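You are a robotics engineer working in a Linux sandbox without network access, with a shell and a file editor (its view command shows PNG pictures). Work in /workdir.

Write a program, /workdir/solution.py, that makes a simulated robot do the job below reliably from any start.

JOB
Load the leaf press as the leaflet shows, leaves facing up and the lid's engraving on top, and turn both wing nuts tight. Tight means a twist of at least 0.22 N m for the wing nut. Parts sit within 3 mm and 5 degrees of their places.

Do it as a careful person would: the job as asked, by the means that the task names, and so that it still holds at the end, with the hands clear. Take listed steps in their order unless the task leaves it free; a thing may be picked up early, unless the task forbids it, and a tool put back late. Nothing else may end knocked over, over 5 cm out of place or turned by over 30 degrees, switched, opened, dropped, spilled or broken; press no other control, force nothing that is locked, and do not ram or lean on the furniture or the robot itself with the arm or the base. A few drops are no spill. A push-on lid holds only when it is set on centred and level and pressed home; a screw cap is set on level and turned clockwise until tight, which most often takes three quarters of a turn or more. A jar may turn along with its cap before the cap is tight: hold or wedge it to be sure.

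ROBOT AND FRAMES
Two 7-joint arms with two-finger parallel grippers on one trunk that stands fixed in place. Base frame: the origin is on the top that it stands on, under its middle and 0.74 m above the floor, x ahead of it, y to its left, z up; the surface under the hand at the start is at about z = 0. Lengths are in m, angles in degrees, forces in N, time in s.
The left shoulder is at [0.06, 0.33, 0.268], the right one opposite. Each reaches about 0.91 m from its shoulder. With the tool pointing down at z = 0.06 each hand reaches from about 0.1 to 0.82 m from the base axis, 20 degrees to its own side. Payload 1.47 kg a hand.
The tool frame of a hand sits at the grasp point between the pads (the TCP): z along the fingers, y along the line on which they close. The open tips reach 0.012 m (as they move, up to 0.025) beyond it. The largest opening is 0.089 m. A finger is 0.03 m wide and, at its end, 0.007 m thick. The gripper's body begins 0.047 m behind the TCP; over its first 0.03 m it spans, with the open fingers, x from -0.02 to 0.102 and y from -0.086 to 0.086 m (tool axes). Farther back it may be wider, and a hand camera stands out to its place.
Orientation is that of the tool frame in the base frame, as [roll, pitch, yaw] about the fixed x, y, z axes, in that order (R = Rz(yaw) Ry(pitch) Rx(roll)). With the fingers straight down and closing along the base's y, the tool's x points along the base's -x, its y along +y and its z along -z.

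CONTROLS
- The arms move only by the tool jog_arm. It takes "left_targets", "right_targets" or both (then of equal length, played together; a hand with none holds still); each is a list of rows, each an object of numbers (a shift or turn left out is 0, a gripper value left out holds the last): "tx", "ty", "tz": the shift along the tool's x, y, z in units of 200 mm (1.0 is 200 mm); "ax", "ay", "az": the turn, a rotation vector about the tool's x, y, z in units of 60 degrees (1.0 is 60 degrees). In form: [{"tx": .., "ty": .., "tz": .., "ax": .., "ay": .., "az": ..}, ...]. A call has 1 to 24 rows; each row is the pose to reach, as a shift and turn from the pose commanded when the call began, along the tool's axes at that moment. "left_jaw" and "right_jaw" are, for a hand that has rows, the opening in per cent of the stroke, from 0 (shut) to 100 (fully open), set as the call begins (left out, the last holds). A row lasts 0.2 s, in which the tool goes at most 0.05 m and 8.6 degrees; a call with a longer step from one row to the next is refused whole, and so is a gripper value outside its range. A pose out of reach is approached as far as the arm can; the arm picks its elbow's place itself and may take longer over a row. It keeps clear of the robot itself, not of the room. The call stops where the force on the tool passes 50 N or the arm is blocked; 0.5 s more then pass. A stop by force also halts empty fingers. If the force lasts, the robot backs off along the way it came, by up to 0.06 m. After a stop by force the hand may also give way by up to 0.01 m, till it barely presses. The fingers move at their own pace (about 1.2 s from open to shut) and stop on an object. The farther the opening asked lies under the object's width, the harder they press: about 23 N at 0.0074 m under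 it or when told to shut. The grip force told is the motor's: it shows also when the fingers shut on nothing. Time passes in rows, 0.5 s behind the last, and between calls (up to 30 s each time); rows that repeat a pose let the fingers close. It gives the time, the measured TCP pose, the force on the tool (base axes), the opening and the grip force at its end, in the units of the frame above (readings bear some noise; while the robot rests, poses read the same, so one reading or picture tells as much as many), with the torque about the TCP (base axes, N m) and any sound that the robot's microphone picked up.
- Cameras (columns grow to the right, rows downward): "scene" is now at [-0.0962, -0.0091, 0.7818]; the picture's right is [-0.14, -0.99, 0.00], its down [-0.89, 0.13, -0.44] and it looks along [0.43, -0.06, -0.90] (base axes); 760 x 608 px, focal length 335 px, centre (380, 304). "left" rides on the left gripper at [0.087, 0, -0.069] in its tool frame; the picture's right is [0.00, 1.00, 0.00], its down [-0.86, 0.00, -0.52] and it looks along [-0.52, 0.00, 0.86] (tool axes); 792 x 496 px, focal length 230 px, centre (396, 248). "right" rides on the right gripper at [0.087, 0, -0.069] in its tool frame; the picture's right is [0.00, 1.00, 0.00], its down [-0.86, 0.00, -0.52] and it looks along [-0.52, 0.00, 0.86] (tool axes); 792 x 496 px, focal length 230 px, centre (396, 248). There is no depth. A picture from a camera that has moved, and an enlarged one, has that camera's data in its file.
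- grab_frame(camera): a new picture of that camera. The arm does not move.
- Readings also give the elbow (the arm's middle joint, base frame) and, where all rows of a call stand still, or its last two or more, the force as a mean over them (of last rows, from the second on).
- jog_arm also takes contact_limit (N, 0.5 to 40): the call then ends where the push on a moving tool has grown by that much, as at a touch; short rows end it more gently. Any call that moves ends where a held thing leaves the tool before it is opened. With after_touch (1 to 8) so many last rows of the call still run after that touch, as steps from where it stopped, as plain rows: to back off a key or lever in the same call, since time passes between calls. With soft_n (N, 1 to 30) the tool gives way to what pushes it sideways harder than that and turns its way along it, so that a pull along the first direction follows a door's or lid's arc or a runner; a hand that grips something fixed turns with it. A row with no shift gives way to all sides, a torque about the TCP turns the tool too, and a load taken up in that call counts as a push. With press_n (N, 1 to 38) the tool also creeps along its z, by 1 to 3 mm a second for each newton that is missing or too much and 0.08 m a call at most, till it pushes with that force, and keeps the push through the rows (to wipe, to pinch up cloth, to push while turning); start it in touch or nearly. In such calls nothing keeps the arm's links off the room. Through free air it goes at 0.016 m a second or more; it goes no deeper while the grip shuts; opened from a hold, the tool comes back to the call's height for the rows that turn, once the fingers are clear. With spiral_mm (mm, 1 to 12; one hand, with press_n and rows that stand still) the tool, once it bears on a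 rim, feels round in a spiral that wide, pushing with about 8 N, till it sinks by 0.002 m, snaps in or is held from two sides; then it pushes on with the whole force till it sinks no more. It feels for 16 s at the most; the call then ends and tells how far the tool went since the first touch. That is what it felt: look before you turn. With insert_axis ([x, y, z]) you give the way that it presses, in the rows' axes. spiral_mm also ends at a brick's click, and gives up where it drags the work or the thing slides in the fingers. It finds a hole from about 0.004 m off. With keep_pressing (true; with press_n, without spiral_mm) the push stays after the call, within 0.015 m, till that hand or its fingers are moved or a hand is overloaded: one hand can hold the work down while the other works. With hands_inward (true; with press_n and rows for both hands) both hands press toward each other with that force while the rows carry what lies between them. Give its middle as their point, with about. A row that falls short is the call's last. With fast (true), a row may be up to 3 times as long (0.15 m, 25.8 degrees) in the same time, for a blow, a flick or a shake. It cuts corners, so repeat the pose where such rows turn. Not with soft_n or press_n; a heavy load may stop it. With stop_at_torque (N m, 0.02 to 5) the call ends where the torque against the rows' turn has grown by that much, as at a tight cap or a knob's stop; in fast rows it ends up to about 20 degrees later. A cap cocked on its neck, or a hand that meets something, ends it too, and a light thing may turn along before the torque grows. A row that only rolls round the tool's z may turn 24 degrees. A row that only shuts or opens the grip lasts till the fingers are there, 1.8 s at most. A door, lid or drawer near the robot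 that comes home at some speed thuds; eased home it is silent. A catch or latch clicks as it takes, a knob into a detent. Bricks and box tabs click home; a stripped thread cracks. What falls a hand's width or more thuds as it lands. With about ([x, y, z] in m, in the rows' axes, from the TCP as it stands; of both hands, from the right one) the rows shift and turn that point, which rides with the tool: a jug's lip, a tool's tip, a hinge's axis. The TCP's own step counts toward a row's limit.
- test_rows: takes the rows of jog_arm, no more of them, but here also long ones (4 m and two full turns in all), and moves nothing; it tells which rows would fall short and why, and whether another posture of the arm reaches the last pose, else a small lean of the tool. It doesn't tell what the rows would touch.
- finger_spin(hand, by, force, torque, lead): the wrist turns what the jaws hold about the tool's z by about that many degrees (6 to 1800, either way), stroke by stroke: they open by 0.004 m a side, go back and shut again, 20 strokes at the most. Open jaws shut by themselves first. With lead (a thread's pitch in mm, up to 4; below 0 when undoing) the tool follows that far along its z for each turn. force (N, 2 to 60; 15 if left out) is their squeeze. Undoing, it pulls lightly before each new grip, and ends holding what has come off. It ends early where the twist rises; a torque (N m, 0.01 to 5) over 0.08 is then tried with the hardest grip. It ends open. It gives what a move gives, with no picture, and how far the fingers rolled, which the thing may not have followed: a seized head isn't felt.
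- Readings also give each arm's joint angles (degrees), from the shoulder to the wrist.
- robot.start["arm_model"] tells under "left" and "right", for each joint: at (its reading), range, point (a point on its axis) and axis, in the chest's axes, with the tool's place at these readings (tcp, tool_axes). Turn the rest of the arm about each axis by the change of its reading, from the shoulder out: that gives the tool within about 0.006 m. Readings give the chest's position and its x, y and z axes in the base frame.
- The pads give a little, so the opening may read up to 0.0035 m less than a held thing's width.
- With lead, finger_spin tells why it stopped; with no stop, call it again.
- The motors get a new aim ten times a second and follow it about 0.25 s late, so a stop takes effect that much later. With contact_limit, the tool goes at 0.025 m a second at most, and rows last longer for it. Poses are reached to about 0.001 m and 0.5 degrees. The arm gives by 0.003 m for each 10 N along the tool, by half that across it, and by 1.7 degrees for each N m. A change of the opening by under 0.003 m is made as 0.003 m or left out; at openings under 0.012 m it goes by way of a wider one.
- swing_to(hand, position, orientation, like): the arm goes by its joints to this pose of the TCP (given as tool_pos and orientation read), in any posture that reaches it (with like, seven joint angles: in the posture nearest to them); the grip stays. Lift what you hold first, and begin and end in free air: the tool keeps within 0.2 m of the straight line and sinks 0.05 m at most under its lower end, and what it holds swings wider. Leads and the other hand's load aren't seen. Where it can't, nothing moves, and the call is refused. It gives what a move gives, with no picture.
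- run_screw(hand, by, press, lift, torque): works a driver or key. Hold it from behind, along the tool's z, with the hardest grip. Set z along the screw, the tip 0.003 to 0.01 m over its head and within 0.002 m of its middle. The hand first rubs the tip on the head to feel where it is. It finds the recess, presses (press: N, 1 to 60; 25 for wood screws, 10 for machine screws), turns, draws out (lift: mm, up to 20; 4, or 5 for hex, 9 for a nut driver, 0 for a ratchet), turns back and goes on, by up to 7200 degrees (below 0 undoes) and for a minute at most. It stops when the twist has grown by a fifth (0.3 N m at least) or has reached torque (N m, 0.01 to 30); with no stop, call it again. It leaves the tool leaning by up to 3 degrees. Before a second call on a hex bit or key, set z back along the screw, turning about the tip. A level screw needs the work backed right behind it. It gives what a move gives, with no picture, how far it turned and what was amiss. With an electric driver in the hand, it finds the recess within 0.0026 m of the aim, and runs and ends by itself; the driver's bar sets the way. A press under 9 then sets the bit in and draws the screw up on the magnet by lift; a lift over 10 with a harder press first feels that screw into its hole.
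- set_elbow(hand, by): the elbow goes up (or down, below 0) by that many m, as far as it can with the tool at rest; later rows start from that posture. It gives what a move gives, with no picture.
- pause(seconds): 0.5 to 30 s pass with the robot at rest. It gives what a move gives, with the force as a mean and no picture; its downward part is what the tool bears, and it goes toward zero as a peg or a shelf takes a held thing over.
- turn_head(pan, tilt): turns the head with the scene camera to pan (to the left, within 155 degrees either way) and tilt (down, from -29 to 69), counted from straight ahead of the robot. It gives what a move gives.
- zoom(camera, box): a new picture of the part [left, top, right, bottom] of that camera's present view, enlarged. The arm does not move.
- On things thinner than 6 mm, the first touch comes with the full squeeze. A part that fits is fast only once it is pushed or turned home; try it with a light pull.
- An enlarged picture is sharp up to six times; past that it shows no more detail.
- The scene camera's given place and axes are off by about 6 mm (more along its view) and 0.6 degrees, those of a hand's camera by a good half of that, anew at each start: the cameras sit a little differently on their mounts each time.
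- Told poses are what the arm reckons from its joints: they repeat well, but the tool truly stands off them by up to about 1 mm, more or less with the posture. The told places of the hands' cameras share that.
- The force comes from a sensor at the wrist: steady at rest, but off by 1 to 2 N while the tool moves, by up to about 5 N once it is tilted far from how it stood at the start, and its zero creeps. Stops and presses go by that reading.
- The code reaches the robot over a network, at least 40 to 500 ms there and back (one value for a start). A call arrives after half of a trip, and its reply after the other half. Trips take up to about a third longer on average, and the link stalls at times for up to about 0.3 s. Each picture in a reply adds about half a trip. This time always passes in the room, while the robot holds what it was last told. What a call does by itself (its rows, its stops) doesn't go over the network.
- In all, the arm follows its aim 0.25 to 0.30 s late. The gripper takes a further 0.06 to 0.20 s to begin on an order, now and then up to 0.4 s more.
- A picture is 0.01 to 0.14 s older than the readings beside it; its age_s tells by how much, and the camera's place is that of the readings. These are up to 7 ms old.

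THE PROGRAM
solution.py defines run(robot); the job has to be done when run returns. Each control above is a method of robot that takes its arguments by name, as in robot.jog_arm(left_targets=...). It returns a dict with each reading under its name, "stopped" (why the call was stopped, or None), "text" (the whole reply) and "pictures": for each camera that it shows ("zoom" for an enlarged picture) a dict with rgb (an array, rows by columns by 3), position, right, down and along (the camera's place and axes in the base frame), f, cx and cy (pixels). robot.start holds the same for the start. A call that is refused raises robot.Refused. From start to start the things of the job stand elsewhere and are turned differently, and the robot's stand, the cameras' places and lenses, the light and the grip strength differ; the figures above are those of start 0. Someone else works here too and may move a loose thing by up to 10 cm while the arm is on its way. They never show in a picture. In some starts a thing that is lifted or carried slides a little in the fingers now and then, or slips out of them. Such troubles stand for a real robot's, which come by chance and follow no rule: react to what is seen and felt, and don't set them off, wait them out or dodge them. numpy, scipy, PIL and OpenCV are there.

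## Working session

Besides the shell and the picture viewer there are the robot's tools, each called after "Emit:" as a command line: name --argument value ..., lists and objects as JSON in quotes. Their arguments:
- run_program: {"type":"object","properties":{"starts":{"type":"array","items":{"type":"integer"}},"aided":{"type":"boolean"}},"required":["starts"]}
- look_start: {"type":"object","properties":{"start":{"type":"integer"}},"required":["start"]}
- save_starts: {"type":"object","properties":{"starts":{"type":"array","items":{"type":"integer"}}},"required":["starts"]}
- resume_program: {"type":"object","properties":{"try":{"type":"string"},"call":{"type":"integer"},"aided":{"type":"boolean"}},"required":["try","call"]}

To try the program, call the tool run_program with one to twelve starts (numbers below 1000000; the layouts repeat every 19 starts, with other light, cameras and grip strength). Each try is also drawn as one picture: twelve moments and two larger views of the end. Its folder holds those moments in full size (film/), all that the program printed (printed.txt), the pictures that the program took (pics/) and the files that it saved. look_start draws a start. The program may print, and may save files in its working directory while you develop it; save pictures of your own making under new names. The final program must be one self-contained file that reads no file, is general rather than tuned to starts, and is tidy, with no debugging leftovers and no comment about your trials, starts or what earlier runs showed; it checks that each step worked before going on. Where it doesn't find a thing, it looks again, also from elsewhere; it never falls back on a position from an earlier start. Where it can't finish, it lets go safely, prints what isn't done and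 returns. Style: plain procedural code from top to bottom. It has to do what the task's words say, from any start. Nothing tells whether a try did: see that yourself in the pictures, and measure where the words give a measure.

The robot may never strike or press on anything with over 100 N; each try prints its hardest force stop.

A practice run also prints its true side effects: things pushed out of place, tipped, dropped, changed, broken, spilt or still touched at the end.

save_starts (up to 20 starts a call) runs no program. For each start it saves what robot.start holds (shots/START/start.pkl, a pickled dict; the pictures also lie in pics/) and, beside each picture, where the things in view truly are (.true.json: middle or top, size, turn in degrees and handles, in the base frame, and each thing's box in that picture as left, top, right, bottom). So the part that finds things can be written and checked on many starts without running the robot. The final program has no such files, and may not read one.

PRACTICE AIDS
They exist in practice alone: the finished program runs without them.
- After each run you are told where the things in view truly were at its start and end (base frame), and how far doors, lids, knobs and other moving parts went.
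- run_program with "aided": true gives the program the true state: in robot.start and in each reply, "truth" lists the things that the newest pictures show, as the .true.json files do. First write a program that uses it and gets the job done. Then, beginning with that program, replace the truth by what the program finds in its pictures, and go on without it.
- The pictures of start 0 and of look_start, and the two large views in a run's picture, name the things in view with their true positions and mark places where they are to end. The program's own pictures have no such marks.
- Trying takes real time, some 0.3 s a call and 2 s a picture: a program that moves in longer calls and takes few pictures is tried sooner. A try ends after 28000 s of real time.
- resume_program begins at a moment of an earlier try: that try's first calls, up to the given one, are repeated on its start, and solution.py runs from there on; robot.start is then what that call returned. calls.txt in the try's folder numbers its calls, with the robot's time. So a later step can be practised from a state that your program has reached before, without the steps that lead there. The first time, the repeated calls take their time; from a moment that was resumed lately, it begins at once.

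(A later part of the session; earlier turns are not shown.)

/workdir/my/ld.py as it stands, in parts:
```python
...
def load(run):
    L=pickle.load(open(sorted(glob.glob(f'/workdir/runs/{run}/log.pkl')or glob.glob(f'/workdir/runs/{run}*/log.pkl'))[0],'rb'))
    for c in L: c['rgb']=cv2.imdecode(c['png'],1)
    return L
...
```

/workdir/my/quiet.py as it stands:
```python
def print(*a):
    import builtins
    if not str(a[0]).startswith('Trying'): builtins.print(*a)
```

View /workdir/runs/051_start139/film.png

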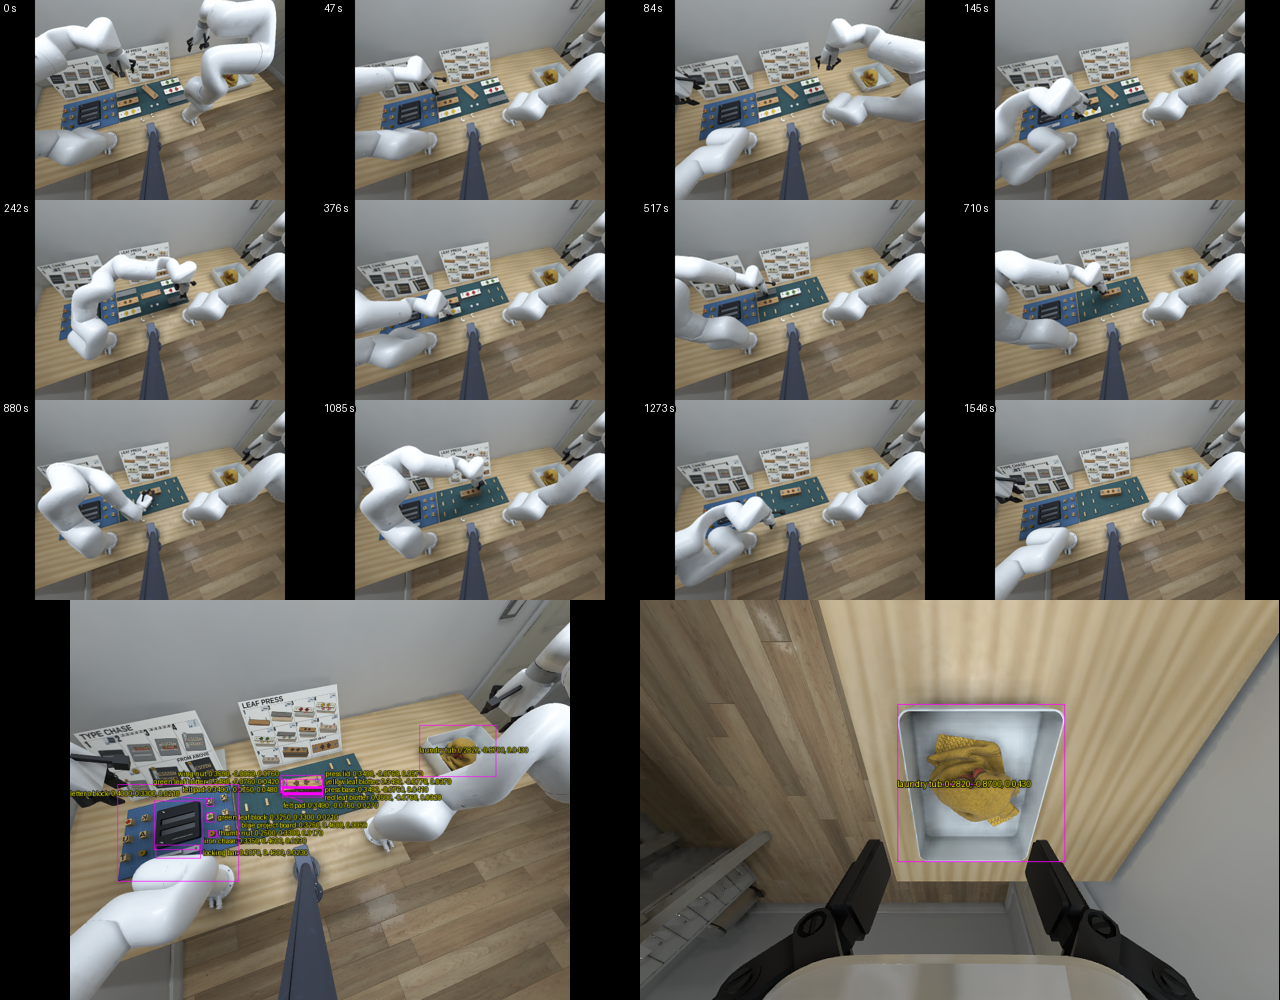

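View /workdir/runs/051_start160/film.png

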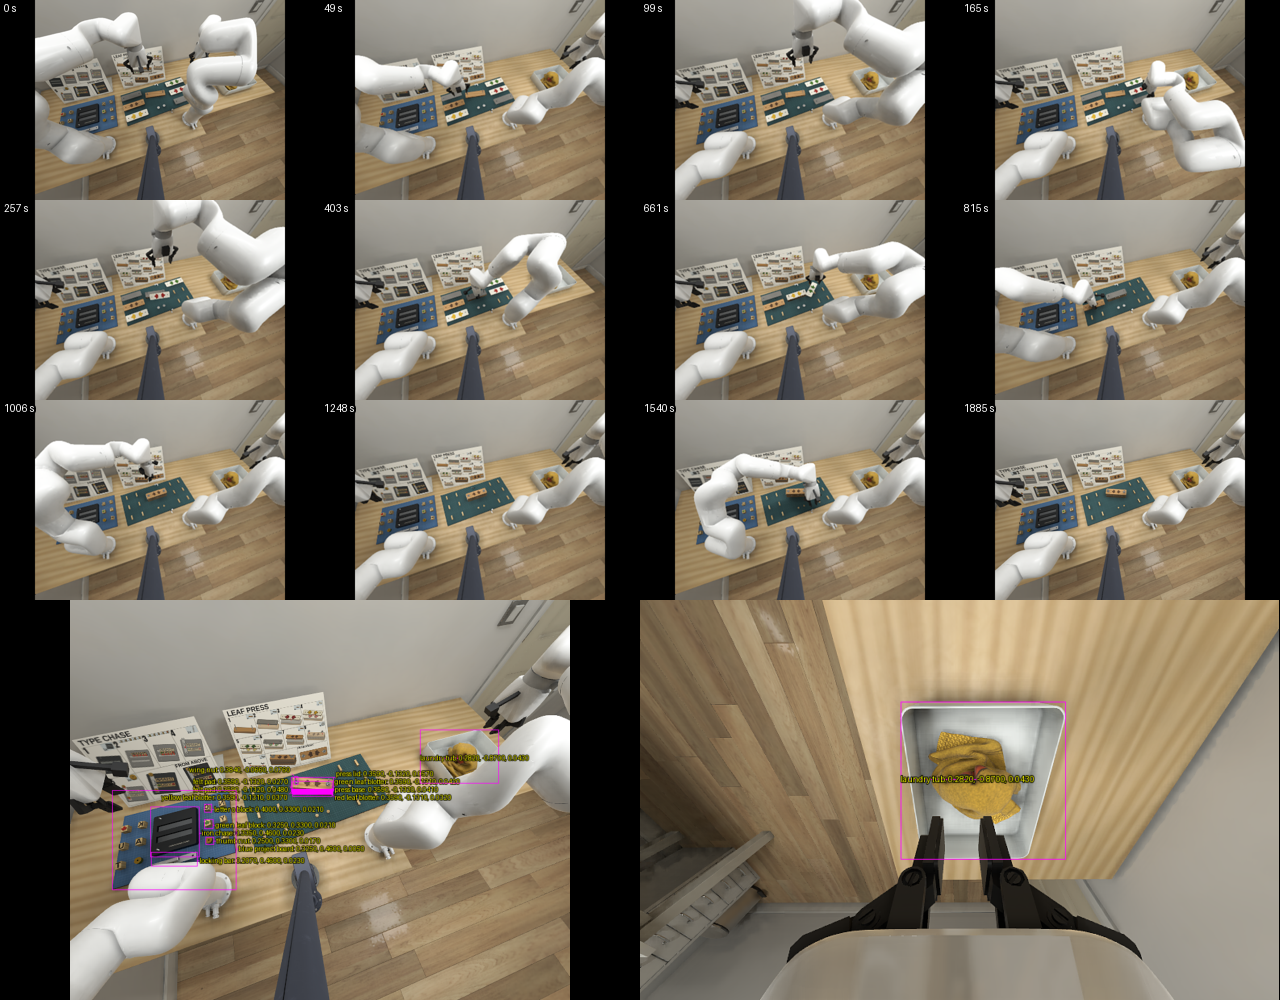

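```bash
cd /workdir; cp solution.py my/solution_051.py; cp -r my/parts my/parts_051; ls runs/051_start160 runs/051_start160/film; tail -15 runs/051_start160/calls.txt | cut -c1-400
```

```text
runs/051_start160:
calls.txt
film
film.png
pics
printed.txt
solution.py

runs/051_start160/film:
00_0s.png
01_49s.png
02_99s.png
03_165s.png
04_257s.png
05_403s.png
06_661s.png
07_815s.png
08_1006s.png
09_1248s.png
10_1540s.png
11_1885s.png
1106 1861.3 s jog_arm
1107 1864.6 s jog_arm
1108 1866.3 s jog_arm
1109 1867.3 s jog_arm
1110 1869.8 s jog_arm
1111 1870.8 s jog_arm
1112 1871.9 s jog_arm
1113 1873.0 s jog_arm
1114 1874.1 s jog_arm
1115 1875.4 s jog_arm
1116 1876.8 s jog_arm
1117 1878.3 s jog_arm
1118 1879.6 s jog_arm
1119 1884.1 s jog_arm
1120 1885.3 s swing_to
```

```bash
cd /workdir; for s in 139 160; do ls runs/051_start$s/pics | grep png | tail -12 | tr '\n' ' '; echo; done; sed -n '/^def load_nut/,/^def begin/p' solution.py | head -150; grep -n "^def " solution.py | tail -50
```

```text
813_zoom.png 814_zoom.png 820_zoom.png 824_zoom.png 828_zoom.png 832_zoom.png 836_zoom.png 840_zoom.png 861_zoom.png 865_zoom.png 869_zoom.png 882_zoom.png 
821_zoom.png 825_zoom.png 829_zoom.png 855_zoom.png 859_zoom.png 863_zoom.png 877_zoom.png 980_zoom.png 981_zoom.png 985_zoom.png 989_zoom.png 993_zoom.png 
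def load_nut(end):
    """Screws a nut onto a bolt. After a mishap it may be on the bolt already."""
    examine(find("base")[0], hand_for_bolt(end))
    hand = hand_for_bolt(end)
    if not ((end in state["nuts_on"] or missing("nut")) and take_nut_on_bolt(hand, end)):
        fetch_nut(hand)
        start_nut(hand, end)
    run_down(hand, end)


def persist(step, *arguments):
    """Does a step, and after a mishap does it again."""
    state["mishaps"] = 0
    while True:
        try:
            return step(*arguments)
        except Trouble as trouble:
            state["mishaps"] += 1
            if state["mishaps"] > 10:
                raise
            print(f"Trying again: {trouble}.")
            recover()


def begin(robot):
1302:def low_carry(hand, pose):
1318:def put_back(hand, thing):
1331:def recover():
1357:def plate_grips(hand, plate, points):
1374:def choose_grip(plate, kinds):
1384:def slide_press(press, plate):
1398:def comes_free(hand, plate, points):
1408:def pushes(hand, plate):
1432:def push_plate(plate):
1450:def nut_grip(nut, points, yaw, tilt, roll, shift):
1477:def pinches(nut, points):
1485:def tip_over(hand, nut):
1505:def move_nut(nut, keep_clear):
1525:def put_nut(hand, keep_clear):
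1547:def in_the_way(press):
1557:def place_press():
1585:def plan_plate_pick(plate):
1601:def free_places(plate, press):
1610:def put_plate(hand, places, slope=0):
1628:def move_plate(plate, places, hand, grip):
1633:def lay_flat(plate):
1652:def turn_over(plate, giver, grip):
1684:def measure_held_plate(hand, holes):
1702:def sight_bolt(hand, place, tips):
1717:def search_pattern(pose):
1723:def slip_over_bolts(hand, place):
1739:def lower_to(hand, height):
1750:def lay_plate(kind):
1783:def load_layer(number):
1796:def hand_for_bolt(end):
1800:def free_bolt(hand, end):
1812:def pick_washer(washer, hands):
1832:def lay_washer(hand, end):
1845:def washer_on_bolt(hand, end):
1855:def load_washer(end):
1865:def stand_up(nut):
1889:def over_wings(hand, nut):
1895:def come_round_nut(hand, pose):
1902:def close_on_wings(hand):
1908:def pick_upright(hand, nut):
1928:def twist(hand, angle, count, sink=0.0, **options):
1936:def start_nut(hand, end):
1965:def tighten(hand, unloaded):
1977:def run_down(hand, end):
2004:def take_nut_on_bolt(hand, end):
2022:def fetch_nut(hand):
2043:def load_nut(end):
2053:def persist(step, *arguments):
2067:def begin(robot):
2080:def run(robot):
```

```bash
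cd /workdir; sed -n 1928,2042p solution.py; cat > my/endsheet.py <<'EOF'
import sys,glob,json,numpy as np
from PIL import Image, ImageDraw
run=sys.argv[1]; tiles=[]
ends={134:(0.328,-0.189),136:(0.329,-0.23),138:(0.368,-0.216),139:(0.349,-0.076),141:(0.371,-0.125),142:(0.344,-0.123),148:(0.3,-0.106),150:(0.371,-0.282),151:(0.301,-0.176),152:(0.353,-0.112),154:(0.351,-0.074),160:(0.359,-0.132)}
for s in ends:
    f=sorted(glob.glob(f'/workdir/runs/{run}_start{s}/film/*.png'))[-1]
    im=Image.open(f).convert('RGB'); print(s,im.size)
    tiles.append((s,im))
EOF
python my/endsheet.py 051
```

```text
def twist(hand, angle, count, sink=0.0, **options):
    """Turns the hand clockwise about its own axis, and lowers its aim, in so many rows. A loaded arm stretches, so the aim draws in a little."""
    start = tool(hand)
    way = -UP - 0.15 * turn("z", from_shoulder(hand, start["at"])[1])[:, 0]
    return jog(hand, [{"at": start["at"] + way * sink * part, "axes": start["axes"] @ turn("z", angle * part)}
                      for part in np.arange(1, count + 1) / count], **options)


def start_nut(hand, end):
    """Sets the held nut on a bolt and turns it a little under a light push, till a light pull shows that the thread holds it."""
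    tip = free_bolt(hand, end)
    pose = pointing_down(tip + UP * (NUT_HEIGHT / 2 + state["held"]["at"][2]), from_shoulder(hand, tip)[1] + 270)
    carry(hand, offset(pose, 0.02 * UP))
    for trial in search_pattern(pose):
        start = offset(trial, 0.012 * UP)
        carry(hand, start, 0)
        align(hand, start)
        unloaded = control("pause", seconds=0.6)[hand + "_ft_force"][2]
        if feel(hand, -0.016 * UP, 3):
            twist(hand, 0, 2, 0.002)
            twist(hand, 15, 2)
            twist(hand, 0, 3, -0.006)
            pull = unloaded - control("pause", seconds=0.6)[hand + "_ft_force"][2]
            if pull > 1:
                twist(hand, 0, 3, 0.0035)
                set_jaws(hand, NUT_OPENING)
                forget(state["held"]["thing"])
                state["held"] = None
                state["needed"].remove("nut")
                state["nuts_on"][end] = 15.0
                move(hand, [over_wings(hand, {"at": nut_middle(loose("base")[0], end), "axes": turn("z", yaw_of(tool(hand)))})])
                close_on_wings(hand)
                return
        move(hand, [offset(tool(hand), UP * (start["at"][2] - tool(hand)["at"][2]))])
    raise Trouble("the wing nut doesn't take the thread")


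def tighten(hand, unloaded):
    """Presses on a seated nut, turns it on in small steps and tells whether the twist grew to that of a tight one."""
    twist(hand, 0, 2, 2 * PRESS_DEPTH)
    for _ in range(15):
        twist(hand, 1.2, 2)
        tight = state[hand + "_wrist_torque"][2] - unloaded >= TIGHT
        if tight:
            break
    twist(hand, 0, 2, -2 * PRESS_DEPTH)
    return tight


def run_down(hand, end):
    """Turns the nut between the fingers clockwise, half a turn a grip, till it is tight. Pressing down keeps the press from turning along."""
    grip, unloaded = tool(hand), state[hand + "_wrist_torque"][2]
    while state["nuts_on"][end] < FREE_TURN + 3 * 360:
        parts = 1 if state["nuts_on"][end] < FREE_TURN - 300 else 2
        stroke = min(180, SIDE[hand] * state[hand + "_joint angles"][6] + 160)
        twist(hand, 0, 2, parts * PRESS_DEPTH)
        seated = any(twist(hand, stroke / parts, 11 * parts, stop_at_torque=SEATED) for _ in range(parts))
        if seated:
            tight = tighten(hand, unloaded)
        else:
            twist(hand, 0, 2, -parts * PRESS_DEPTH)
        turned = (yaw_of(grip) - yaw_of(tool(hand)) + 90) % 360 - 90
        state["nuts_on"][end] += turned
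        set_jaws(hand, NUT_OPENING)
        unloaded = state[hand + "_wrist_torque"][2]
        if seated and tight:
            move(hand, [hover_over(tool(hand))])
            if state["nuts_on"][end] < FREE_TURN - 360:
                raise Trouble("the wing nut jams before it is down")
            return
        grip = over_wings(hand, {"at": grip["at"] - UP * (NUT_GRIP_HEIGHT + PITCH * turned / 360), "axes": turn("z", yaw_of(tool(hand)))})
        move(hand, [grip])
        close_on_wings(hand)
    raise Trouble("the wing nut doesn't get tight")


def take_nut_on_bolt(hand, end):
    """Looks whether a nut is on a bolt, and if so closes the fingers on its wings."""
    middle = nut_middle(loose("base")[0], end)
    look_down_on(hand, middle, 0.15)
    wings = find_wings(close_up(hand, middle, 0.03), middle)
    if (wings is None) == (end in state["nuts_on"]):
        if wings is None:
            del state["nuts_on"][end]
            state["needed"].append("nut")
        else:
            state["nuts_on"][end] = 0.0
            state["needed"].remove("nut")
    if wings is not None:
        come_round_nut(hand, over_wings(hand, {"at": middle, "axes": turn("z", wings)}))
        close_on_wings(hand)
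    return wings is not None


def fetch_nut(hand):
    """Gets a loose nut upright into a hand: by way of a free spot if need be, onto its wing tips, then onto its foot."""
    tipped = None
    for _ in range(8):
        nut = min(find("nut"), key=lambda nut: (lean_of(nut) > 30, np.linalg.norm(nut["at"] - stack_top()["at"])))
        in_reach = from_shoulder("left", nut["at"])[0] < 0.69
        looking = hand if lean_of(nut) < 30 else "left" if in_reach else "right"
        examine(nut, looking)
        lean = lean_of(nut)
        if lean < 30 and looking != hand:
            continue
        if lean < 30 and pick_upright(hand, nut):
            return
        if 65 < lean < 105 and in_reach and tipped is not nut and tip_over("left", nut):
            tipped = nut
        elif not (105 <= lean < 122 and in_reach and stand_up(nut)):
            tipped = None
            move_nut(nut, NO_POINTS)
    raise Trouble("the wing nut doesn't stand up")


134 (640, 400)
136 (640, 400)
138 (640, 400)
139 (640, 400)
141 (640, 400)
142 (640, 400)
148 (640, 400)
150 (640, 400)
151 (640, 400)
152 (640, 400)
154 (640, 400)
160 (640, 400)
```

```bash
cd /workdir; cat > my/endsheet.py <<'EOF'
import sys,glob,json,numpy as np
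from PIL import Image, ImageDraw
ends={134:(0.328,-0.189),136:(0.329,-0.23),138:(0.368,-0.216),139:(0.349,-0.076),141:(0.371,-0.125),142:(0.344,-0.123),148:(0.3,-0.106),150:(0.371,-0.282),151:(0.301,-0.176),152:(0.353,-0.112),154:(0.351,-0.074),160:(0.359,-0.132)}
sheet=Image.new('RGB',(4*400,3*300))
for i,(s,(x,y)) in enumerate(ends.items()):
    best=None
    for f in sorted(glob.glob(f'/workdir/runs/051_start{s}/pics/*.json'),key=lambda f:int(f.split('/')[-1].split('_')[0])):
        if f.endswith('true.json'): continue
        d=json.load(open(f))
        if i==0 and best is None and False: print(d)
        try:
            p=np.array(d['position']);R=np.array([d['right'],d['down'],d['along']])
        except Exception as e:
            continue
        im=Image.open(f[:-5]+'.png'); ok=True; uv=[]
        for dy in(-0.07,0.07):
            v=R@(np.array([x,y+dy,0.07])-p)
            u=np.array([d['cx'],d['cy']])+d['f']*v[:2]/v[2]; uv.append(u)
            ok&=v[2]>0 and 0<u[0]<im.width and 0<u[1]<im.height
        if ok: best=(f,np.array(uv))
    f,uv=best; print(s,f.split('/')[-1])
    c=uv.mean(0); h=np.linalg.norm(uv[0]-uv[1])*0.8
    t=Image.open(f[:-5]+'.png').convert('RGB').crop((int(c[0]-h),int(c[1]-h*.75),int(c[0]+h),int(c[1]+h*.75))).resize((400,300),Image.LANCZOS)
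    ImageDraw.Draw(t).text((4,4),f"{s} {f.split('/')[-1]}",fill=(255,255,0)); sheet.paste(t,(i%4*400,i//4*300))
sheet.save('/workdir/my/end051.png')
EOF
python my/endsheet.py; ls runs/051_start160/pics | sort -n | tail -8; cat my/res.py | head -40
```

```text
134 670_zoom.json
136 698_zoom.json
138 770_zoom.json
139 810_right.json
141 655_zoom.json
142 913_zoom.json
148 745_zoom.json
150 892_right.json
151 756_zoom.json
152 1113_zoom.json
154 784_zoom.json
160 980_zoom.json
1063_zoom.json
1063_zoom.png
1067_zoom.json
1067_zoom.png
1071_zoom.json
1071_zoom.png
1084_zoom.json
1084_zoom.png

def _main(robot):
    import base64,zlib
    state.update(_pk.loads(zlib.decompress(base64.b64decode("eJzNWQtUE2cWDvIUUVHxbW12T2u1ApIAAaU68aAdFcVWi8UHxiH5YYIhE5PJAna1agVFh9YtI2ptj6hVS+vxVR+0YietVWtR12cpuq5UatViK1pta63d/R8zA4SH7tn1nJ3DyUzm3v+/3/3+e+9//7DAb+Wdfhp8zRMHCoEunnM4gEVMFvx4kMuLqZfaaTS8NRsM00ZFRgXbQAZv4jnOZnJwrmHa6VGRMQZ9dLg2Agp1Q8Ohjj5OH5tG9DinFdh5hrdydqgaoYuHSkgFfpAvsh7645xmgOdTNBrEOU6rCxl1znG3psI5gN1qz8QY4+PjyctMpxW64lTmjorUkfdZnNXOaxl7pg0gF6KhIFyr06EZdXr0OdQQiVzSR8aEa+OiCdzouMgY2RiwpXM5GIguxhCPfTbEoVtsjCEt2GnNZL0pio6OxxTFROmIfny8TtFsgySZI6LXOklE3jZLsi0vmsjbFngiAi+iIgx6xFSEPi5SH66N0SOSdPrYyFiEFH3GGTDqWD2iikzRwFVUTKwOk6DXxw5V2TKzwMVrIVFWhQCoGRVFNKMIt4grosfkYiDTdU2cC5e91Xm/UN6mpQWzgLFoHYw9XMtbbTwmOi4SLppBFxmfJsJYhxEu0hr5Ejo1xSWmiQNpqY/hcl2/xAh6gaxFU6cGCld9t5cDoRE+pIvUqXpZS5lUfQBIrL5tptdU3EwPAKFTU28wOo/uw2h00cbk7zLQBQR/3unmWSRFme1nZ6CLQrDDCVwubTrjgl8CzDD0nABPQFUlWKb12xpES9Inf/li99BUmnr3wU97R6+vBIKfyzpX1joSPNyxsSqYpj7YVDv5lxPVNLUjfcLpW2W/A8E3j8kRaU8q4QdxCrElaYTgDI5DkekwzSVzLLKvKpp4KYGmdu3Qfr52Uy1wQ4BsFyEoA9gg6YxFZLthxeq6/P7lL96gKQjjS89rXWlqdTFfkTX/N8B2bwVNrqLQk/akECRsryQN2xvrr1wY8NTFIX1pai3RVyyHOoFFawNMhjbdxvE8cCoIzskDpHOIii8/fQQE/Nxv6G1hrzwMwVvrMM0Kgm55wGbjcloE8SWaEM5K7bpVdv+qbfljA9E10wmAvUUMFw5vufnOrghIhDL2MWFoFgQncDSG0tJXU/x6QZuPLQjak9SwWVXTZ0jc0dRu4krDkFZNL30006VXZo0sjBuvmA5x8QDYtDmMi22g/Bi+jtNSxdYg3YDreTQlKowS6yVLBrcLGftxoweHnIstW39TyTtZv03rx6GmZdoTtPQ5qQKPzXpQDtyStHY3r1g+pORcJS5IOppa3NTyBmUmQSEGk37vArY8QqNYdhDLEq+snhI4rVm+iBexJy0dgmWnLv9Jmnod3fuXP5rlGR7Fslv2WWaEptbg6y010XCKyfEGH21AxVCbj23T0s4B13PPPrhDU58iOvqUKhjOK9UAp0V6Mk2dvPvZGzMG/owxTPF48d6wgShqCgYeMDaIgcsCZl6bzjFONe7P4jD/Oy15UHme/CtNFchrJmOoxQi2wQyJJruOEtktr30DBkVNxtAJOg6LjNaOyo15tlr3CVtwg1U4UKcn9vEqWKapxUN9Q+xrvGNP3XFK5RD1sp/X1P5ZOfNata+G/P/IPteK/+eUOPSyLyoR3aL9l71joAX7QGjPOLNN2ZwF2ETcH6DeFj+1Y0hLYRzRm8AwD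pDLnHEgXvYw2pjaFYbS3YO0x1cRTRpBQsLDhGPyYP/hhK0jUPohD6ghMWCUH3Cf40mTI8OYtqDR25Z1gxTdjNKH6socQF1jW7oQpQN1uWrXto0kfAP1SuyCRxHvl3dJ6sykl2a9bzlIU6fZ9mdX9hpMxJ8dPPpj5f0eMK56nwg0cafhw5G8zXs6dCbi8+3cTz8fvBmuUsn+1UcuL4Ip2338alPAL48kvlgy6cBzhi60VPz6TxOyevSnqYMe3LJCJ/2YXKvamarZqD5I9Y2dqIGRPTOWoqm6bd/pfi1d0dRH6dDgMweZbkaaKkfN777rtHTTOioz/on5ZPSVtGPmWyO1NHUV+dp9Dy29m33oq/iCqWT0d4uM+xbE2GnqW3iDAsgQqWPy6A/WpawdHgRHL986J2RXidp1E7FRrqdSdNmzUSl6pnFXHOCCOzfpvwvJBVtS3uwgPedFcfvEjosnQHZIwaYpJ8kJmAj4sNa4d1f4aDCoPDSFofbulIyH+KiKFZQqv8ANswIdjFCisVk4JicGobo8iPYkDMCNO20cTTKINppmyA96Ny7dtHGyDyn+RnMHXHgBa/v/zi/W7Z1ZUtuZ1bJYAijSfxZhU9AvMXzT3FwY/HhBfcjozfUBReUfH6GlYzgmQ2FmnUpOOB77HhFXzXG//qeSybRUpaz+qV7Pron6pNMjiS98emBTl7draKl6X8/Uy70BbFGOPhFWW3EGuje/1aSimiTVjeddC6su3IWBCDMqoqajl3uV0/KXFF9cDUs/LgwwfW7kDa9+NX2fDBCn3ET41r/CZ6N9CC2dQemx8nsirltUVtyh5hIt/eNkNxRytHQCJU34Jrky7CgsfWbSS3D01HF36r8e7ZVUapQ2D1d2SaNsYgtbYUOEVEzLXwrY5d75o56ZpSYJorxV86eJuC1AbrcQwLOwbXOp59rZVrsFnuDJiRbtXUIPuzvbkRdpMnNOEJnttvFWxulk8kQhxOQEZs7uggdjMy8Wi4I/1hSFQLuFqBTDA2u+mOiTLi4RJ4kDk3ySfPNF9mPB38LnOQAa0i4jXixcSqS+gs9zYnJy8rh/wQt/JGl4Mb0wsRfB+zX13uGkuMKRHum3+VkVfPFqSoRiVI1hrWE/YiuQMfYT1VSSb4HIHi5MHPPC9SFxNw+foTQpo7p14n6UlGCRv1OqvM2rnpjzdyEiRHYfLJFmxsY4oRvs4USU7aX3u1ynxAJoX2ifwZiBycLl2MVCIdAFz4GmdMiMXK5wv7Jb8MXN8t4WoMMvB5tywx5pkZk3b807nvLGIWpdwo4HM6ZWSuO60mHT31+EobKVrZFSC0m5MubzCYGjvqduJ+tWnL9RLb0y9mVu7OFqKWS74/aahf+UFrSbU7Kvtlx6c52pIPlunbRyy1Gqy9NnKWN0ycIXe/5ABRYnXPPJOSVhS6fZszIHmpwf0o2YA9gU+bHAhn789OU5hyj4orMg5I9nYG9GUxvh4aDHksEwWty8y8TZYRFPgrVufRRm2yUEuQDjNLPAIr4hCgEZjM0G7OgxhHc70e9uJpvVDtcBG36h59o0aeJXMvkBdgAscFwaCmgSyZhquKvBJsrCZYtCGAlq8jXS5LCaZ9ugWqjJlAnswMnwnNNkhh9wcbN8fTQaIcxkSrfyzaVCN6+ZzJmGGOjlC4k0vBeL+RAQSqyOTUarCpgOHiCVrFBoZ1loLbNy876Zqe0jRpdMjdmzvo/ga7WbxWWhZa7cURXRC1MX9fll2IXzRSPdQjDLuExu2G5F69EPQ0HoEWTCM2eSxi30aQLLy3hfk8mRl2ty24nfpsmQr8lgjhvYzSgrs7ojj0O83o7784bvfZNJIGlgL9wstvxI1LpjHha1oYF1xj8MwwwT39HsSt4y960vUAwl+Q2CnwViOmJM8MtkrPZGnXTLOVJLaoPn3qR6lLyzZt0i96OdbpMMON/muFljUm8i/dL9f+D7rLGVJMlhX5HNue24r8gKh2Q0nyaATBOV1vGnqik7AHVtW73h9o5R1NVti9dvCRkonXr57a33Fjup0T9v2BJXxFFl17r8dfZTM1qFpcxXrR/qf3K6mZrRAeTE3ImXvnCEbRk1ZpD0K1dyop9xAfVtyZqxqzu/IqXcevXIzD5OicANMDPZcHHbwKu4nXr3o/PLHuyhiipfHSPNmyCNWm67er9sp/Qwuvwq/LuGUXspJjYl6tmyaKn89yV3LlTtlO3DRbK72rKulp1KAxqfKJW9m2zsxtRJc/p2rIlYUSMpNXbtvQDT6vEpUufjGB/1e0V5UUD9FFVPHod5pI22vbjJa26wHYEdimf15JKuSsMZ0bAlYouOqhC/ebJf3WVDH2nEteqtv82okywJlyYWrWqAeCWKuDB8LNIbR1kcG30q/CepevK4/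w6iWwjMtrpYxuFCuT0E7xta/C8El5bBv20yWlQItUw65+a1PAu0qPF+xqWdq+UyyImTLyX9gCdZ3vCFSJRM/+E0agvmAUZ5Grih8bwNVli83NhWYrV8yL4hn/aNY5Tz7kz5/C3dkh+M4+Vf16U7RBkUoLLOpMNSlAPP0TyLyjraAB9SShL9dny4ZQQp+v7kNxe0s7ayo6IwHneuav9rW89SCfd31Cwu8UidN2xdtsr+KPtlb83qrbdv3KR+TJh3w9+1UxrUZXcCP6nkwA/kO6XIQ/ue3JWrX3Gg+62OHSpNq4bfPRBk2/R80XCfxk1EoMvtcHBOXmzYNzWay2T7giuv/Ij1EGe0BX+sT3mthnpv1cmOxwSP2tc83Jll2++u8sCi1/9i4eAOl/6mdj7yd0mRy68XeN2bdkR+qL0Rl7rdkf8GfwcdZw=="))))
    state.update(robot.start,robot=robot); _N[0]=573; state['nuts_on']=dict(state['nuts_on'] or {})
    try:
        for step,arg in [(load_nut,1)]: persist(step,arg)
        print("DONE")
    except Trouble as t: print("Stopped",t)
    recover(); park("left"); park("right")
_pk0=pick
def pick(h,t,g):
    p=g['poses'][0]
    _w('grip',h,np.round(p['at']*1e3,1),np.round(Rotation.from_matrix(p['axes']).as_euler('xyz',degrees=True),1),'o',round(g['opening']*1e3,1),'cost',g.get('cost'),'sure',g.get('sure'))
    return _pk0(h,t,g)
_CAP[0]=4
def stand_up(n): raise _Stop()
```

View /workdir/my/end051.png

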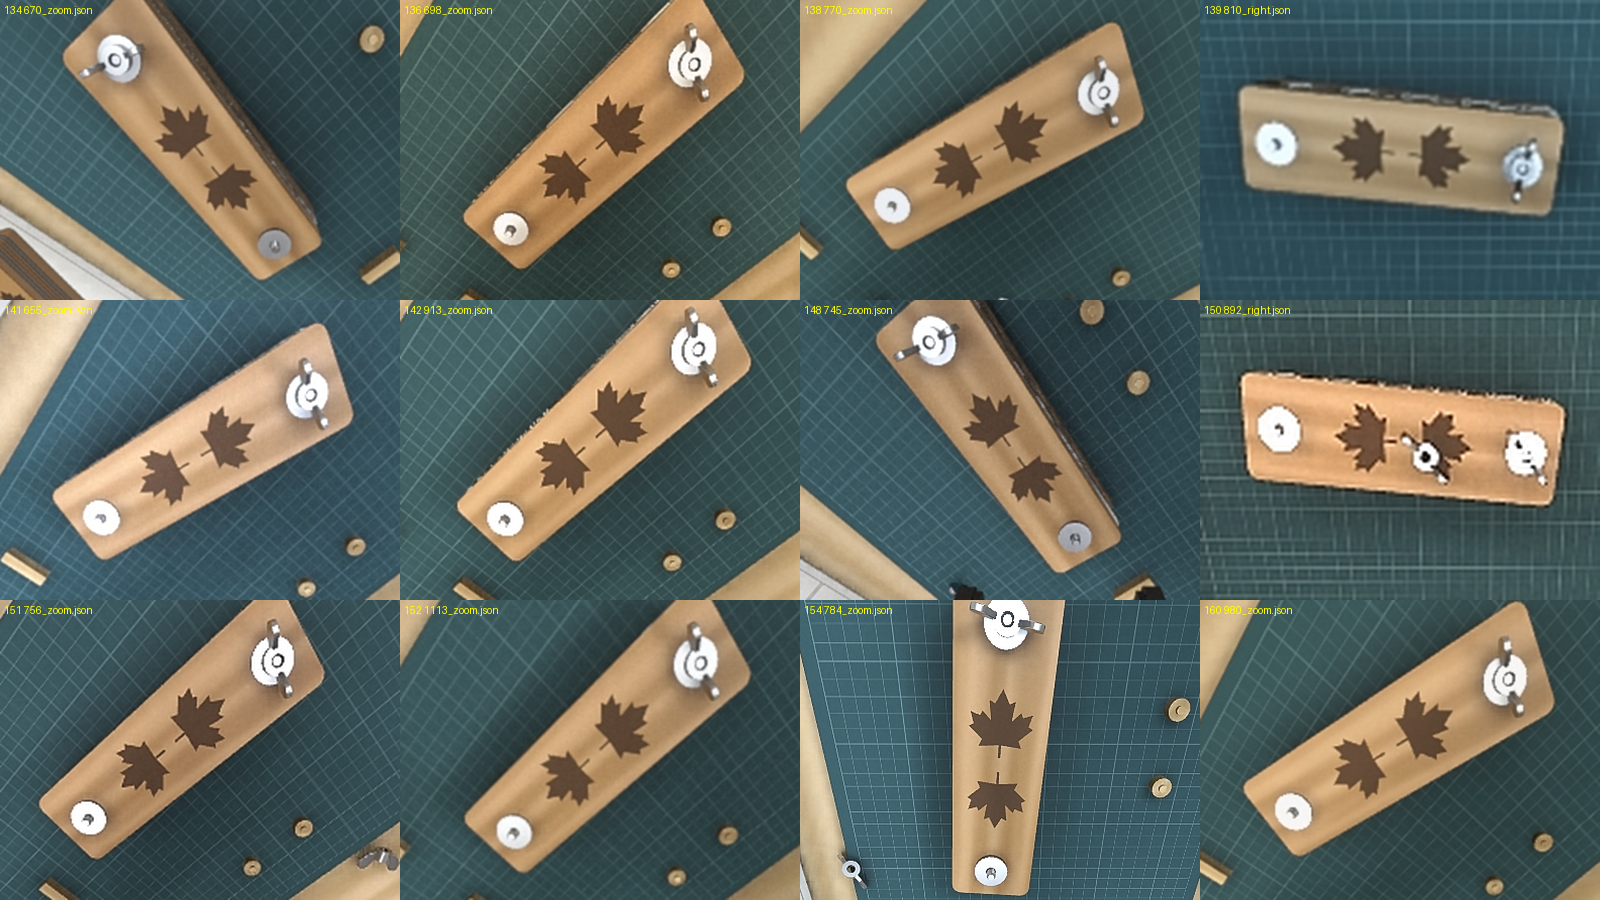

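```bash
cd /workdir; awk '{print $1,$2,$4}' runs/051_start150/calls.txt | sed -n '640,975p' | awk '{if($3!=p){printf "\n%s %ss %s",$1,$2,$3; n=1}else{printf "."} p=$3}' | tr '\n' ';' | cut -c1-5000; echo; grep -n "^TIGHT\|^SEATED\|^FREE_TURN\|^PRESS_DEPTH\|^PITCH\|^NUT_" solution.py; sed -n 1889,1907p solution.py; sed -n 1331,1356p solution.py; sed -n '/^def nut_middle/,/^$/p;/^def hand_for_bolt/,/^$/p;/^def look_down_on/,/^$/p;/^def prepare/,/^$/p;/^def control/,/^$/p' solution.py; cat my/dev.py | head -80
```

```text
;640 1016.2s jog_arm.........................................;682 1102.1s swing_to;683 1102.3s test_rows;684 1107.1s jog_arm;685 1108.5s pause;686 1108.6s zoom.;688 1113.9s jog_arm;689 1114.8s swing_to;690 1115.0s test_rows;691 1117.6s jog_arm;692 1119.0s pause;693 1119.1s zoom;694 1119.3s test_rows;695 1121.2s jog_arm;696 1122.6s pause;697 1122.7s zoom;698 1122.9s test_rows;699 1125.4s jog_arm;700 1126.8s pause;701 1126.9s zoom;702 1129.2s test_rows;703 1134.6s jog_arm.....;709 1147.1s pause;710 1147.4s test_rows;711 1149.1s jog_arm........;720 1171.4s swing_to;721 1171.5s test_rows;722 1175.6s jog_arm;723 1177.0s pause;724 1177.1s zoom;725 1177.4s test_rows;726 1179.2s jog_arm;727 1180.6s pause;728 1180.7s zoom;729 1181.0s test_rows;730 1183.0s jog_arm;731 1184.4s pause;732 1184.5s zoom;733 1185.4s test_rows;734 1188.0s jog_arm.....;740 1199.0s test_rows;741 1201.0s jog_arm;742 1202.4s pause;743 1202.6s zoom;744 1202.9s test_rows;745 1204.8s jog_arm;746 1206.2s pause;747 1206.3s zoom;748 1206.5s test_rows;749 1208.4s jog_arm;750 1209.8s pause;751 1209.9s zoom;752 1210.7s test_rows;753 1212.8s jog_arm....;758 1223.9s pause;759 1224.0s test_rows;760 1225.7s jog_arm..........;771 1251.0s swing_to;772 1251.2s test_rows;773 1255.2s jog_arm;774 1256.7s pause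;775 1256.8s zoom;776 1257.0s test_rows;777 1258.8s jog_arm;778 1260.2s pause;779 1260.4s zoom;780 1260.6s test_rows;781 1262.8s jog_arm;782 1264.3s pause;783 1264.6s zoom;784 1269.1s jog_arm;785 1270.2s swing_to;786 1270.3s test_rows;787 1274.8s jog_arm;788 1276.2s pause;789 1276.3s zoom;790 1276.5s test_rows..;793 1278.6s jog_arm;794 1280.0s pause;795 1280.1s zoom;796 1280.3s test_rows...;800 1283.5s jog_arm;801 1285.0s pause;802 1285.1s zoom;803 1286.0s test_rows;804 1288.1s jog_arm......;811 1298.7s test_rows;812 1299.9s jog_arm..;815 1308.0s swing_to;816 1308.2s test_rows;817 1313.0s jog_arm;818 1314.4s pause;819 1314.5s zoom.;821 1315.3s test_rows;822 1317.6s jog_arm;823 1319.0s pause;824 1319.1s zoom;825 1323.8s jog_arm;826 1324.8s swing_to;827 1324.9s test_rows;828 1328.8s jog_arm;829 1330.2s pause;830 1330.3s grab_frame;831 1330.5s zoom...;835 1331.7s test_rows;836 1333.8s jog_arm;837 1335.2s pause;838 1335.3s zoom;839 1335.5s test_rows;840 1337.3s jog_arm;841 1338.8s pause;842 1338.9s zoom;843 1339.1s test_rows;844 1341.3s jog_arm;845 1342.8s pause;846 1342.9s zoom;847 1348.5s jog_arm;848 1349.4s swing_to;849 1349.6s test_rows;850 1354.0s jog_arm;851 1355.4s pause;852 1355.5s zoom;853 1355.8s test_rows..;856 1357.8s jog_arm;857 1359.2s pause;858 1359.4s zoom;859 1359.6s test_rows...;863 1362.6s jog_arm;864 1364.0s pause;865 1364.1s zoom;866 1365.1s test_rows;867 1367.1s jog_arm......;874 1377.3s test_rows;875 1378.6s jog_arm.;877 1384.1s pause;878 1384.2s zoom;879 1388.4s jog_arm..;882 1392.8s pause;883 1396.8s jog_arm...;887 1401.3s pause;888 1402.6s jog_arm......................................................................................;975 1578.4s swing_to

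18:NUT_SPAN, NUT_HEIGHT, HUB_RADIUS, HUB_HEIGHT = 0.0356, 0.019, 0.00665, 0.0094
19:NUT_LEANS = (0, 90, 117)  # how a nut rests: upright, on the side of its hub, or on its hub's rim and both wings
24:NUT_GRIP_HEIGHT = 0.0272  # of the TCP over an upright nut's middle: the fingertips stay just above the hub
25:NUT_OPENING = NUT_SPAN + 0.0105
26:PITCH, FREE_TURN = 0.001, 2160  # of the thread, and the degrees from the bolt's tip down to the washer
27:PRESS_DEPTH = 0.006  # aiming so far too low, the arm presses with about 10 N
28:SEATED, TIGHT = 0.15, 0.35  # N m
def over_wings(hand, nut):
    """The pose in which the fingers close on the flats of an upright nut's wings, with room in the wrist to turn it clockwise."""
    poses = [pointing_down(nut["at"] + NUT_GRIP_HEIGHT * UP, heading(nut["axes"][:, 0]) + flip) for flip in (0, 180)]
    return min(poses, key=lambda pose: abs(wrist_angle(hand, pose) - 70 * SIDE[hand]))


def come_round_nut(hand, pose):
    travel(hand, hover_over(pose), NUT_OPENING)
    descend(hand, pose)
    if feel(hand, UP * (pose["at"][2] - tool(hand)["at"][2]), 3):
        raise Trouble("a finger came down on the wing nut")


def close_on_wings(hand):
    if not 0.002 < set_jaws(hand, 0) < 0.005:
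        set_jaws(hand, NUT_OPENING)
        raise Trouble("the fingers didn't close on the wings")


def recover():
    """Puts back what is still in the fingers after a mishap, and takes both hands aside."""
    held = state["held"]
    if held:
        try:
            if still_held():
                put_back(held["hand"], held["thing"])
        except Trouble:
            if still_held():
                raise
    if state["held"]:
        forget(held["thing"])
        state["fallen"].update({held["thing"]["kind"]} & set(LAYERS))
        state["held"] = None
    for hand in SIDE:
        if tool(hand)["at"][2] < CARRY_HEIGHT - 0.005:
            set_jaws(hand, max(state[hand + "_opening"], 0.03))
            with suppress(Trouble):
                lift(hand, hover_over(tool(hand)))
    for hand in SIDE:
        try:
            park(hand)
        except Trouble as trouble:
            print(f"The {hand} hand stays where it is: {trouble}.")


def control(name, **arguments):
    try:
        reply = getattr(state["robot"], name)(**arguments)
    except state["robot"].Refused as refusal:
        raise Trouble(f"{name} was refused: {refusal}") from None
    state.update((key, value) for key, value in reply.items() if key.startswith(tuple(SIDE)))
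    return reply

def nut_middle(press, end):
    """Where the middle of the nut on a bolt is, going by how far it has been turned."""
    return bolt_tips(press)[end] + UP * (NUT_HEIGHT / 2 - PITCH * min(state["nuts_on"].get(end, 0), FREE_TURN) / 360)

def look_down_on(hand, point, height, behind=0.0, avoid=(), yaws=range(0, 360, 30), whole=None):
    """Brings the camera as nearly over a point as it can, or so far past it, away from the places to avoid and with the whole in view."""
    use(hand)
    options, yaw_now = [], yaw_of(tool(hand))
    for yaw in yaws:
        for shift in grid(np.zeros(3), 0.5 * height, height / 8).reshape(-1, 3):
            eye = point + UP * height + shift - behind * turn("z", yaw)[:, 0]
            pose = with_eye_at(hand, eye, yaw)
            ahead = (point - eye) @ pose["axes"][:, 0] / height
            if -0.55 < ahead < 0.06 and all(np.linalg.norm(eye - other) > 0.36 * height for other in avoid):
                cut_off = whole is not None and not shows(view_from(hand, pose), whole)
                options.append((np.linalg.norm(shift) + 0.0002 * (abs(wrist_angle(hand, pose)) + abs(wrap(yaw - yaw_now))) + cut_off, pose))
    go_to_first(hand, [pose for _, pose in sorted(options, key=lambda option: option[0])])

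def prepare(hand):
    """Balances the colours of a hand's camera and finds how it sits, from the plates on that hand's side."""
    for eye in ((0.42, -0.19, 0.46), (0.42, -0.05, 0.46), (0.4, -0.3, 0.46)):
        use(hand)
        pose = with_eye_at(hand, np.add(eye, (0, 0.15 if hand == "left" else 0, 0)), 180)
        if not reachable(hand, route(hand, pose)):
            continue
        travel(hand, pose, FULL_OPENING)
        view = photo(hand)
        balance_colours(view)
        board = find_board([view])
        if board is None:
            continue
        state.update(board=board, turning_line=board["at"][0] + 0.03, leaflet=level(board["at"] * [1, 1, 0] + [0.17, 0, 0]))
        places = riser_places()[(SIDE[hand] + 1) // 2::2]
        plates = [dict(plate, at=np.r_[plate["at"][:2], RISER_TOP + THICK[plate["kind"]]])
                  for plate in find_plates([view], level(places[1] + 0.006 * UP), (0.17, 0.14))
                  if plate["kind"] in LAYERS and np.hypot(*(places - plate["at"])[:, :2].T).min() < 0.02]
        if len(plates) < 2:
            continue
        views = []
        for x, y, z, yaw in ((0.03, 0, 0.26, 180), (0.05, -0.1, 0.26, 90), (0.03, 0.07, 0.26, 25),
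                             (0.03, -0.02, 0.14, 25), (0.07, 0.05, 0.14, 90), (0.03, -0.08, 0.14, 180)):
            travel(hand, pointing_down(np.r_[places[1, :2] + [x, y * SIDE[hand]], z], yaw * SIDE[hand]))
            views.append(photo(hand))
        if calibrate(views, plates) > 0.3:
            return
    raise Trouble(f"can't find the board and its plates with the {hand} camera")

def hand_for_bolt(end):
    return "left" if from_shoulder("left", bolt_tips(find("base")[0])[end])[0] < 0.69 else "right"



# ======== development wrapper (not part of the program)
import pickle as _pk, time as _t, traceback as _tb
_L=open('trace.txt','w',buffering=1); _P=[]; _TR={}; _D=[0]; _N=[0]; _NOW=[0]
np.set_printoptions(precision=4,suppress=True,linewidth=200)
def _w(*a): _L.write(f"{_N[0]:4d} {_NOW[0]:6.1f} "+'  '*_D[0]+' '.join(map(str,a))+'\n')
_C=open('calls2.txt','w',buffering=1)
class _Proxy:
    def __init__(s,r): s._r=r; s.start=r.start; s.Refused=r.Refused
    def __getattr__(s,n):
        def f(**k):
            _N[0]+=1
            try: r=getattr(s._r,n)(**k)
            except s._r.Refused as e: _w('REFUSED',n,e); raise
            _NOW[0]=r.get('time',_NOW[0])
            h=k.get('hand') or k.get('camera') or ('right' if 'right_targets' in k else 'left')
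            if n in('grab_frame','zoom'):
                c=dict(list(r['pictures'].values())[0]); c['png']=cv2.imencode('.jpg',c.pop('rgb'),[1,96])[1]; c['tag']=h+':'+n; c['call']=_N[0]
                c['S']={k:v for k,v in state.items() if k.startswith(('left_','right_'))}; c['truth']=r.get('truth'); c['gain']=state['gain'][h].copy(); c['mount']=state['mount'][h].copy(); c['camera']=state['camera'][h]; c['tw']=state.get('table_warmth'); _P.append(c)
                if r.get('truth'): _TR['now']=r['truth']
            elif n=='test_rows': _C.write(f"{_N[0]} test {h} {r['text'][:200]}\n")
            else:
                snd=[l for l in r['text'].split('\n') if 'sound' in l or 'heard' in l]
                _C.write(f"{_N[0]} {r['time']} {n} {h} n{len(k.get(h+'_targets',[]))} { {a:b for a,b in k.items() if 'targets' not in a and n=='jog_arm'} } {np.round(np.array(r[h+'_tool_pos'])*1e3,1).tolist()} {r[h+'_orientation']} F{r[h+'_ft_force']} T{r[h+'_wrist_torque'][2]} o{r[h+'_opening']} g{r[h+'_gripper_force']} J{np.round(r[h+'_joint angles']).astype(int).tolist()} {r['stopped'] or ''} {snd or ''}\n")
                if snd: _w('SOUND',snd)
                if r['stopped'] and 'contact_limit' not in k: _w('STOP',r['stopped'])
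            return r
        return f
_NM={'base':'press base','nut':'wing nut','washer':'washer','lid':'lid','felt':'felt','red':'red leaf blotter','green':'green leaf blotter','yellow':'yellow leaf blotter'}
def _err(t):
    T=[u for u in _TR.get('now',[]) if _NM[t['kind']] in u['name']]
    s=f"{t['kind']} {np.round(t['at']*1e3,1)} yaw {heading(t['axes'][:,0]):.1f} lean {lean_of(t):.1f}"
    if not T: return s
    u=min(T,key=lambda u:np.hypot(*(u['centre'][:2]-t['at'][:2])))
    return s+f" | err {np.round((t['at']-u['centre'])[:2]*1e3,1)} yaw {wrap(heading(t['axes'][:,0])-u['yaw'],180):.1f} tilt {u['tilt']} z {u['foot_top_z']}"
def _hook(name,post=None,enter=True):
    f=globals()[name]
    def g(*a,**k):
        short=[x if isinstance(x,(str,int)) else x.get('kind','') if isinstance(x,dict) else '' for x in a]
        if enter: _w('>',name,*[x for x in short if x!=''])
        _D[0]+=enter
        try: r=f(*a,**k)
        except Trouble as e:
            if not getattr(e,'told',0): _w('!!',name,e); e.told=1
            raise
        finally: _D[0]-=enter
        if post: 
            x=post(r,*a)
            if x: _w('=',name,x)
        return r
    globals()[name]=g
for _n in 'prepare load_layer load_washer load_nut move_plate move_nut start_nut run_down recover fetch_nut take_nut_on_bolt'.split(): _hook(_n)
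for _n in 'stand_up tip_over pick_upright tighten'.split(): _hook(_n,lambda r,*a:str(r))
_hook('run_down',lambda r,*a:str(state['nuts_on']),False)
_hook('in_place',lambda r,v,p,*a:p['kind']+' '+str(r) if not r else '',False)
_hook('first_in_reach',lambda r,h,o,*a:'' if not o else f"{h} none of {len(o)}" if r is None else f"{h} cost {r.get('cost',0):.1f} crowd {crowding(r['poses'][-1]):.1f} of {len(o)}" if len(o)>100 else '',False)
_hook('find_wings',lambda r,*a:str(r),False)
_hook('leaning_fits',lambda r,vs,*a:str(len(vs))+' views',False)
_pu=pushes
def pushes(h,p):
    r=list(_pu(h,p)); _w('= pushes',h,len(r),{tuple(np.round(g['shift']*1e3).astype(int).tolist()):round(float(g['cost']),1) for g in sorted(r,key=lambda g:-g['cost'])}); return r
_hook('push_plate'); _hook('turn_over'); _hook('lay_flat',lambda r,*a:str(r)); _hook('put_plate',lambda r,h,*a:str(np.round(tool(h)['at']*1e3)),False); _hook('slide_press',lambda r,*a:str(r))
_hook('plan_plate_pick',lambda r,p:'' if not r or r[1]['fair'] and r[1]['cost']<6 else f"{r[0]} fair {r[1]['fair']} cost {r[1]['cost']:.1f} o {r[1]['opening']:.3f}",False)
_hook('examine',lambda r,t,h='?':h[0]+' '+_err(t),False)
_hook('calibrate',lambda r,*a:f"q {r:.2f} {np.round(state['mount'][a[0][0]['hand']][:3]*1e3,1)}",False)
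_hook('find_bolt',lambda r,v,near,*h:f"{None if r is None else np.round((r-near)[:2]*1e3,2)}",False)
_hook('fit_nut',lambda r,*a:f"score {r['score']:.0f} "+_err(r),False)
#_hook('find_leaflet',lambda r,*a:f"{r['at']} {heading(r['axes'][:,0]):.1f} board {state['board']['at']} {heading(state['board']['axes'][:,0]):.1f}",False)
_hook('sightings',lambda r,v,k:k+' '+' '.join(f"{np.round(t['at']*1e3).astype(int).tolist()}:{t['score']:.2f}" for t in r[:5]),False)
_hook('measure_held_plate',lambda r,*a:f"{np.round(state['held']['at']*1e3,2)} {np.round(Rotation.from_matrix(state['held']['axes']@turn('y',180)).as_euler('xyz',degrees=True),2)}",False)
_hook('pick',lambda r,h,t,g:f"{h[0]} {t['kind']} {np.round(state['held']['at']*1e3,1)} yaw {yaw_of(tool(h)):.0f} lean {180-lean_of(tool(h)):.0f} o {state[h+'_opening']} g {state[h+'_gripper_force']}",False)
_hook('slip_over_bolts',lambda r,h,p:f"at {np.round((held_thing()['at']-p['at'])*1e3,1)}",False)
_hook('low_carry',lambda r,*a:f"{r:.3f}",False)
_hook('washer_in_view',lambda r,h,p:f"{None if r is None else np.round((r['at']-p)*1e3,1)}",False)
_fo=fit_outline
_persist=persist
def persist(step,*a):
    _pk.dump({k:v for k,v in state.items() if k not in('robot','pictures','dbg')},open(f'state_{_N[0]}.pkl','wb'))
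    return _persist(step,*a)
```

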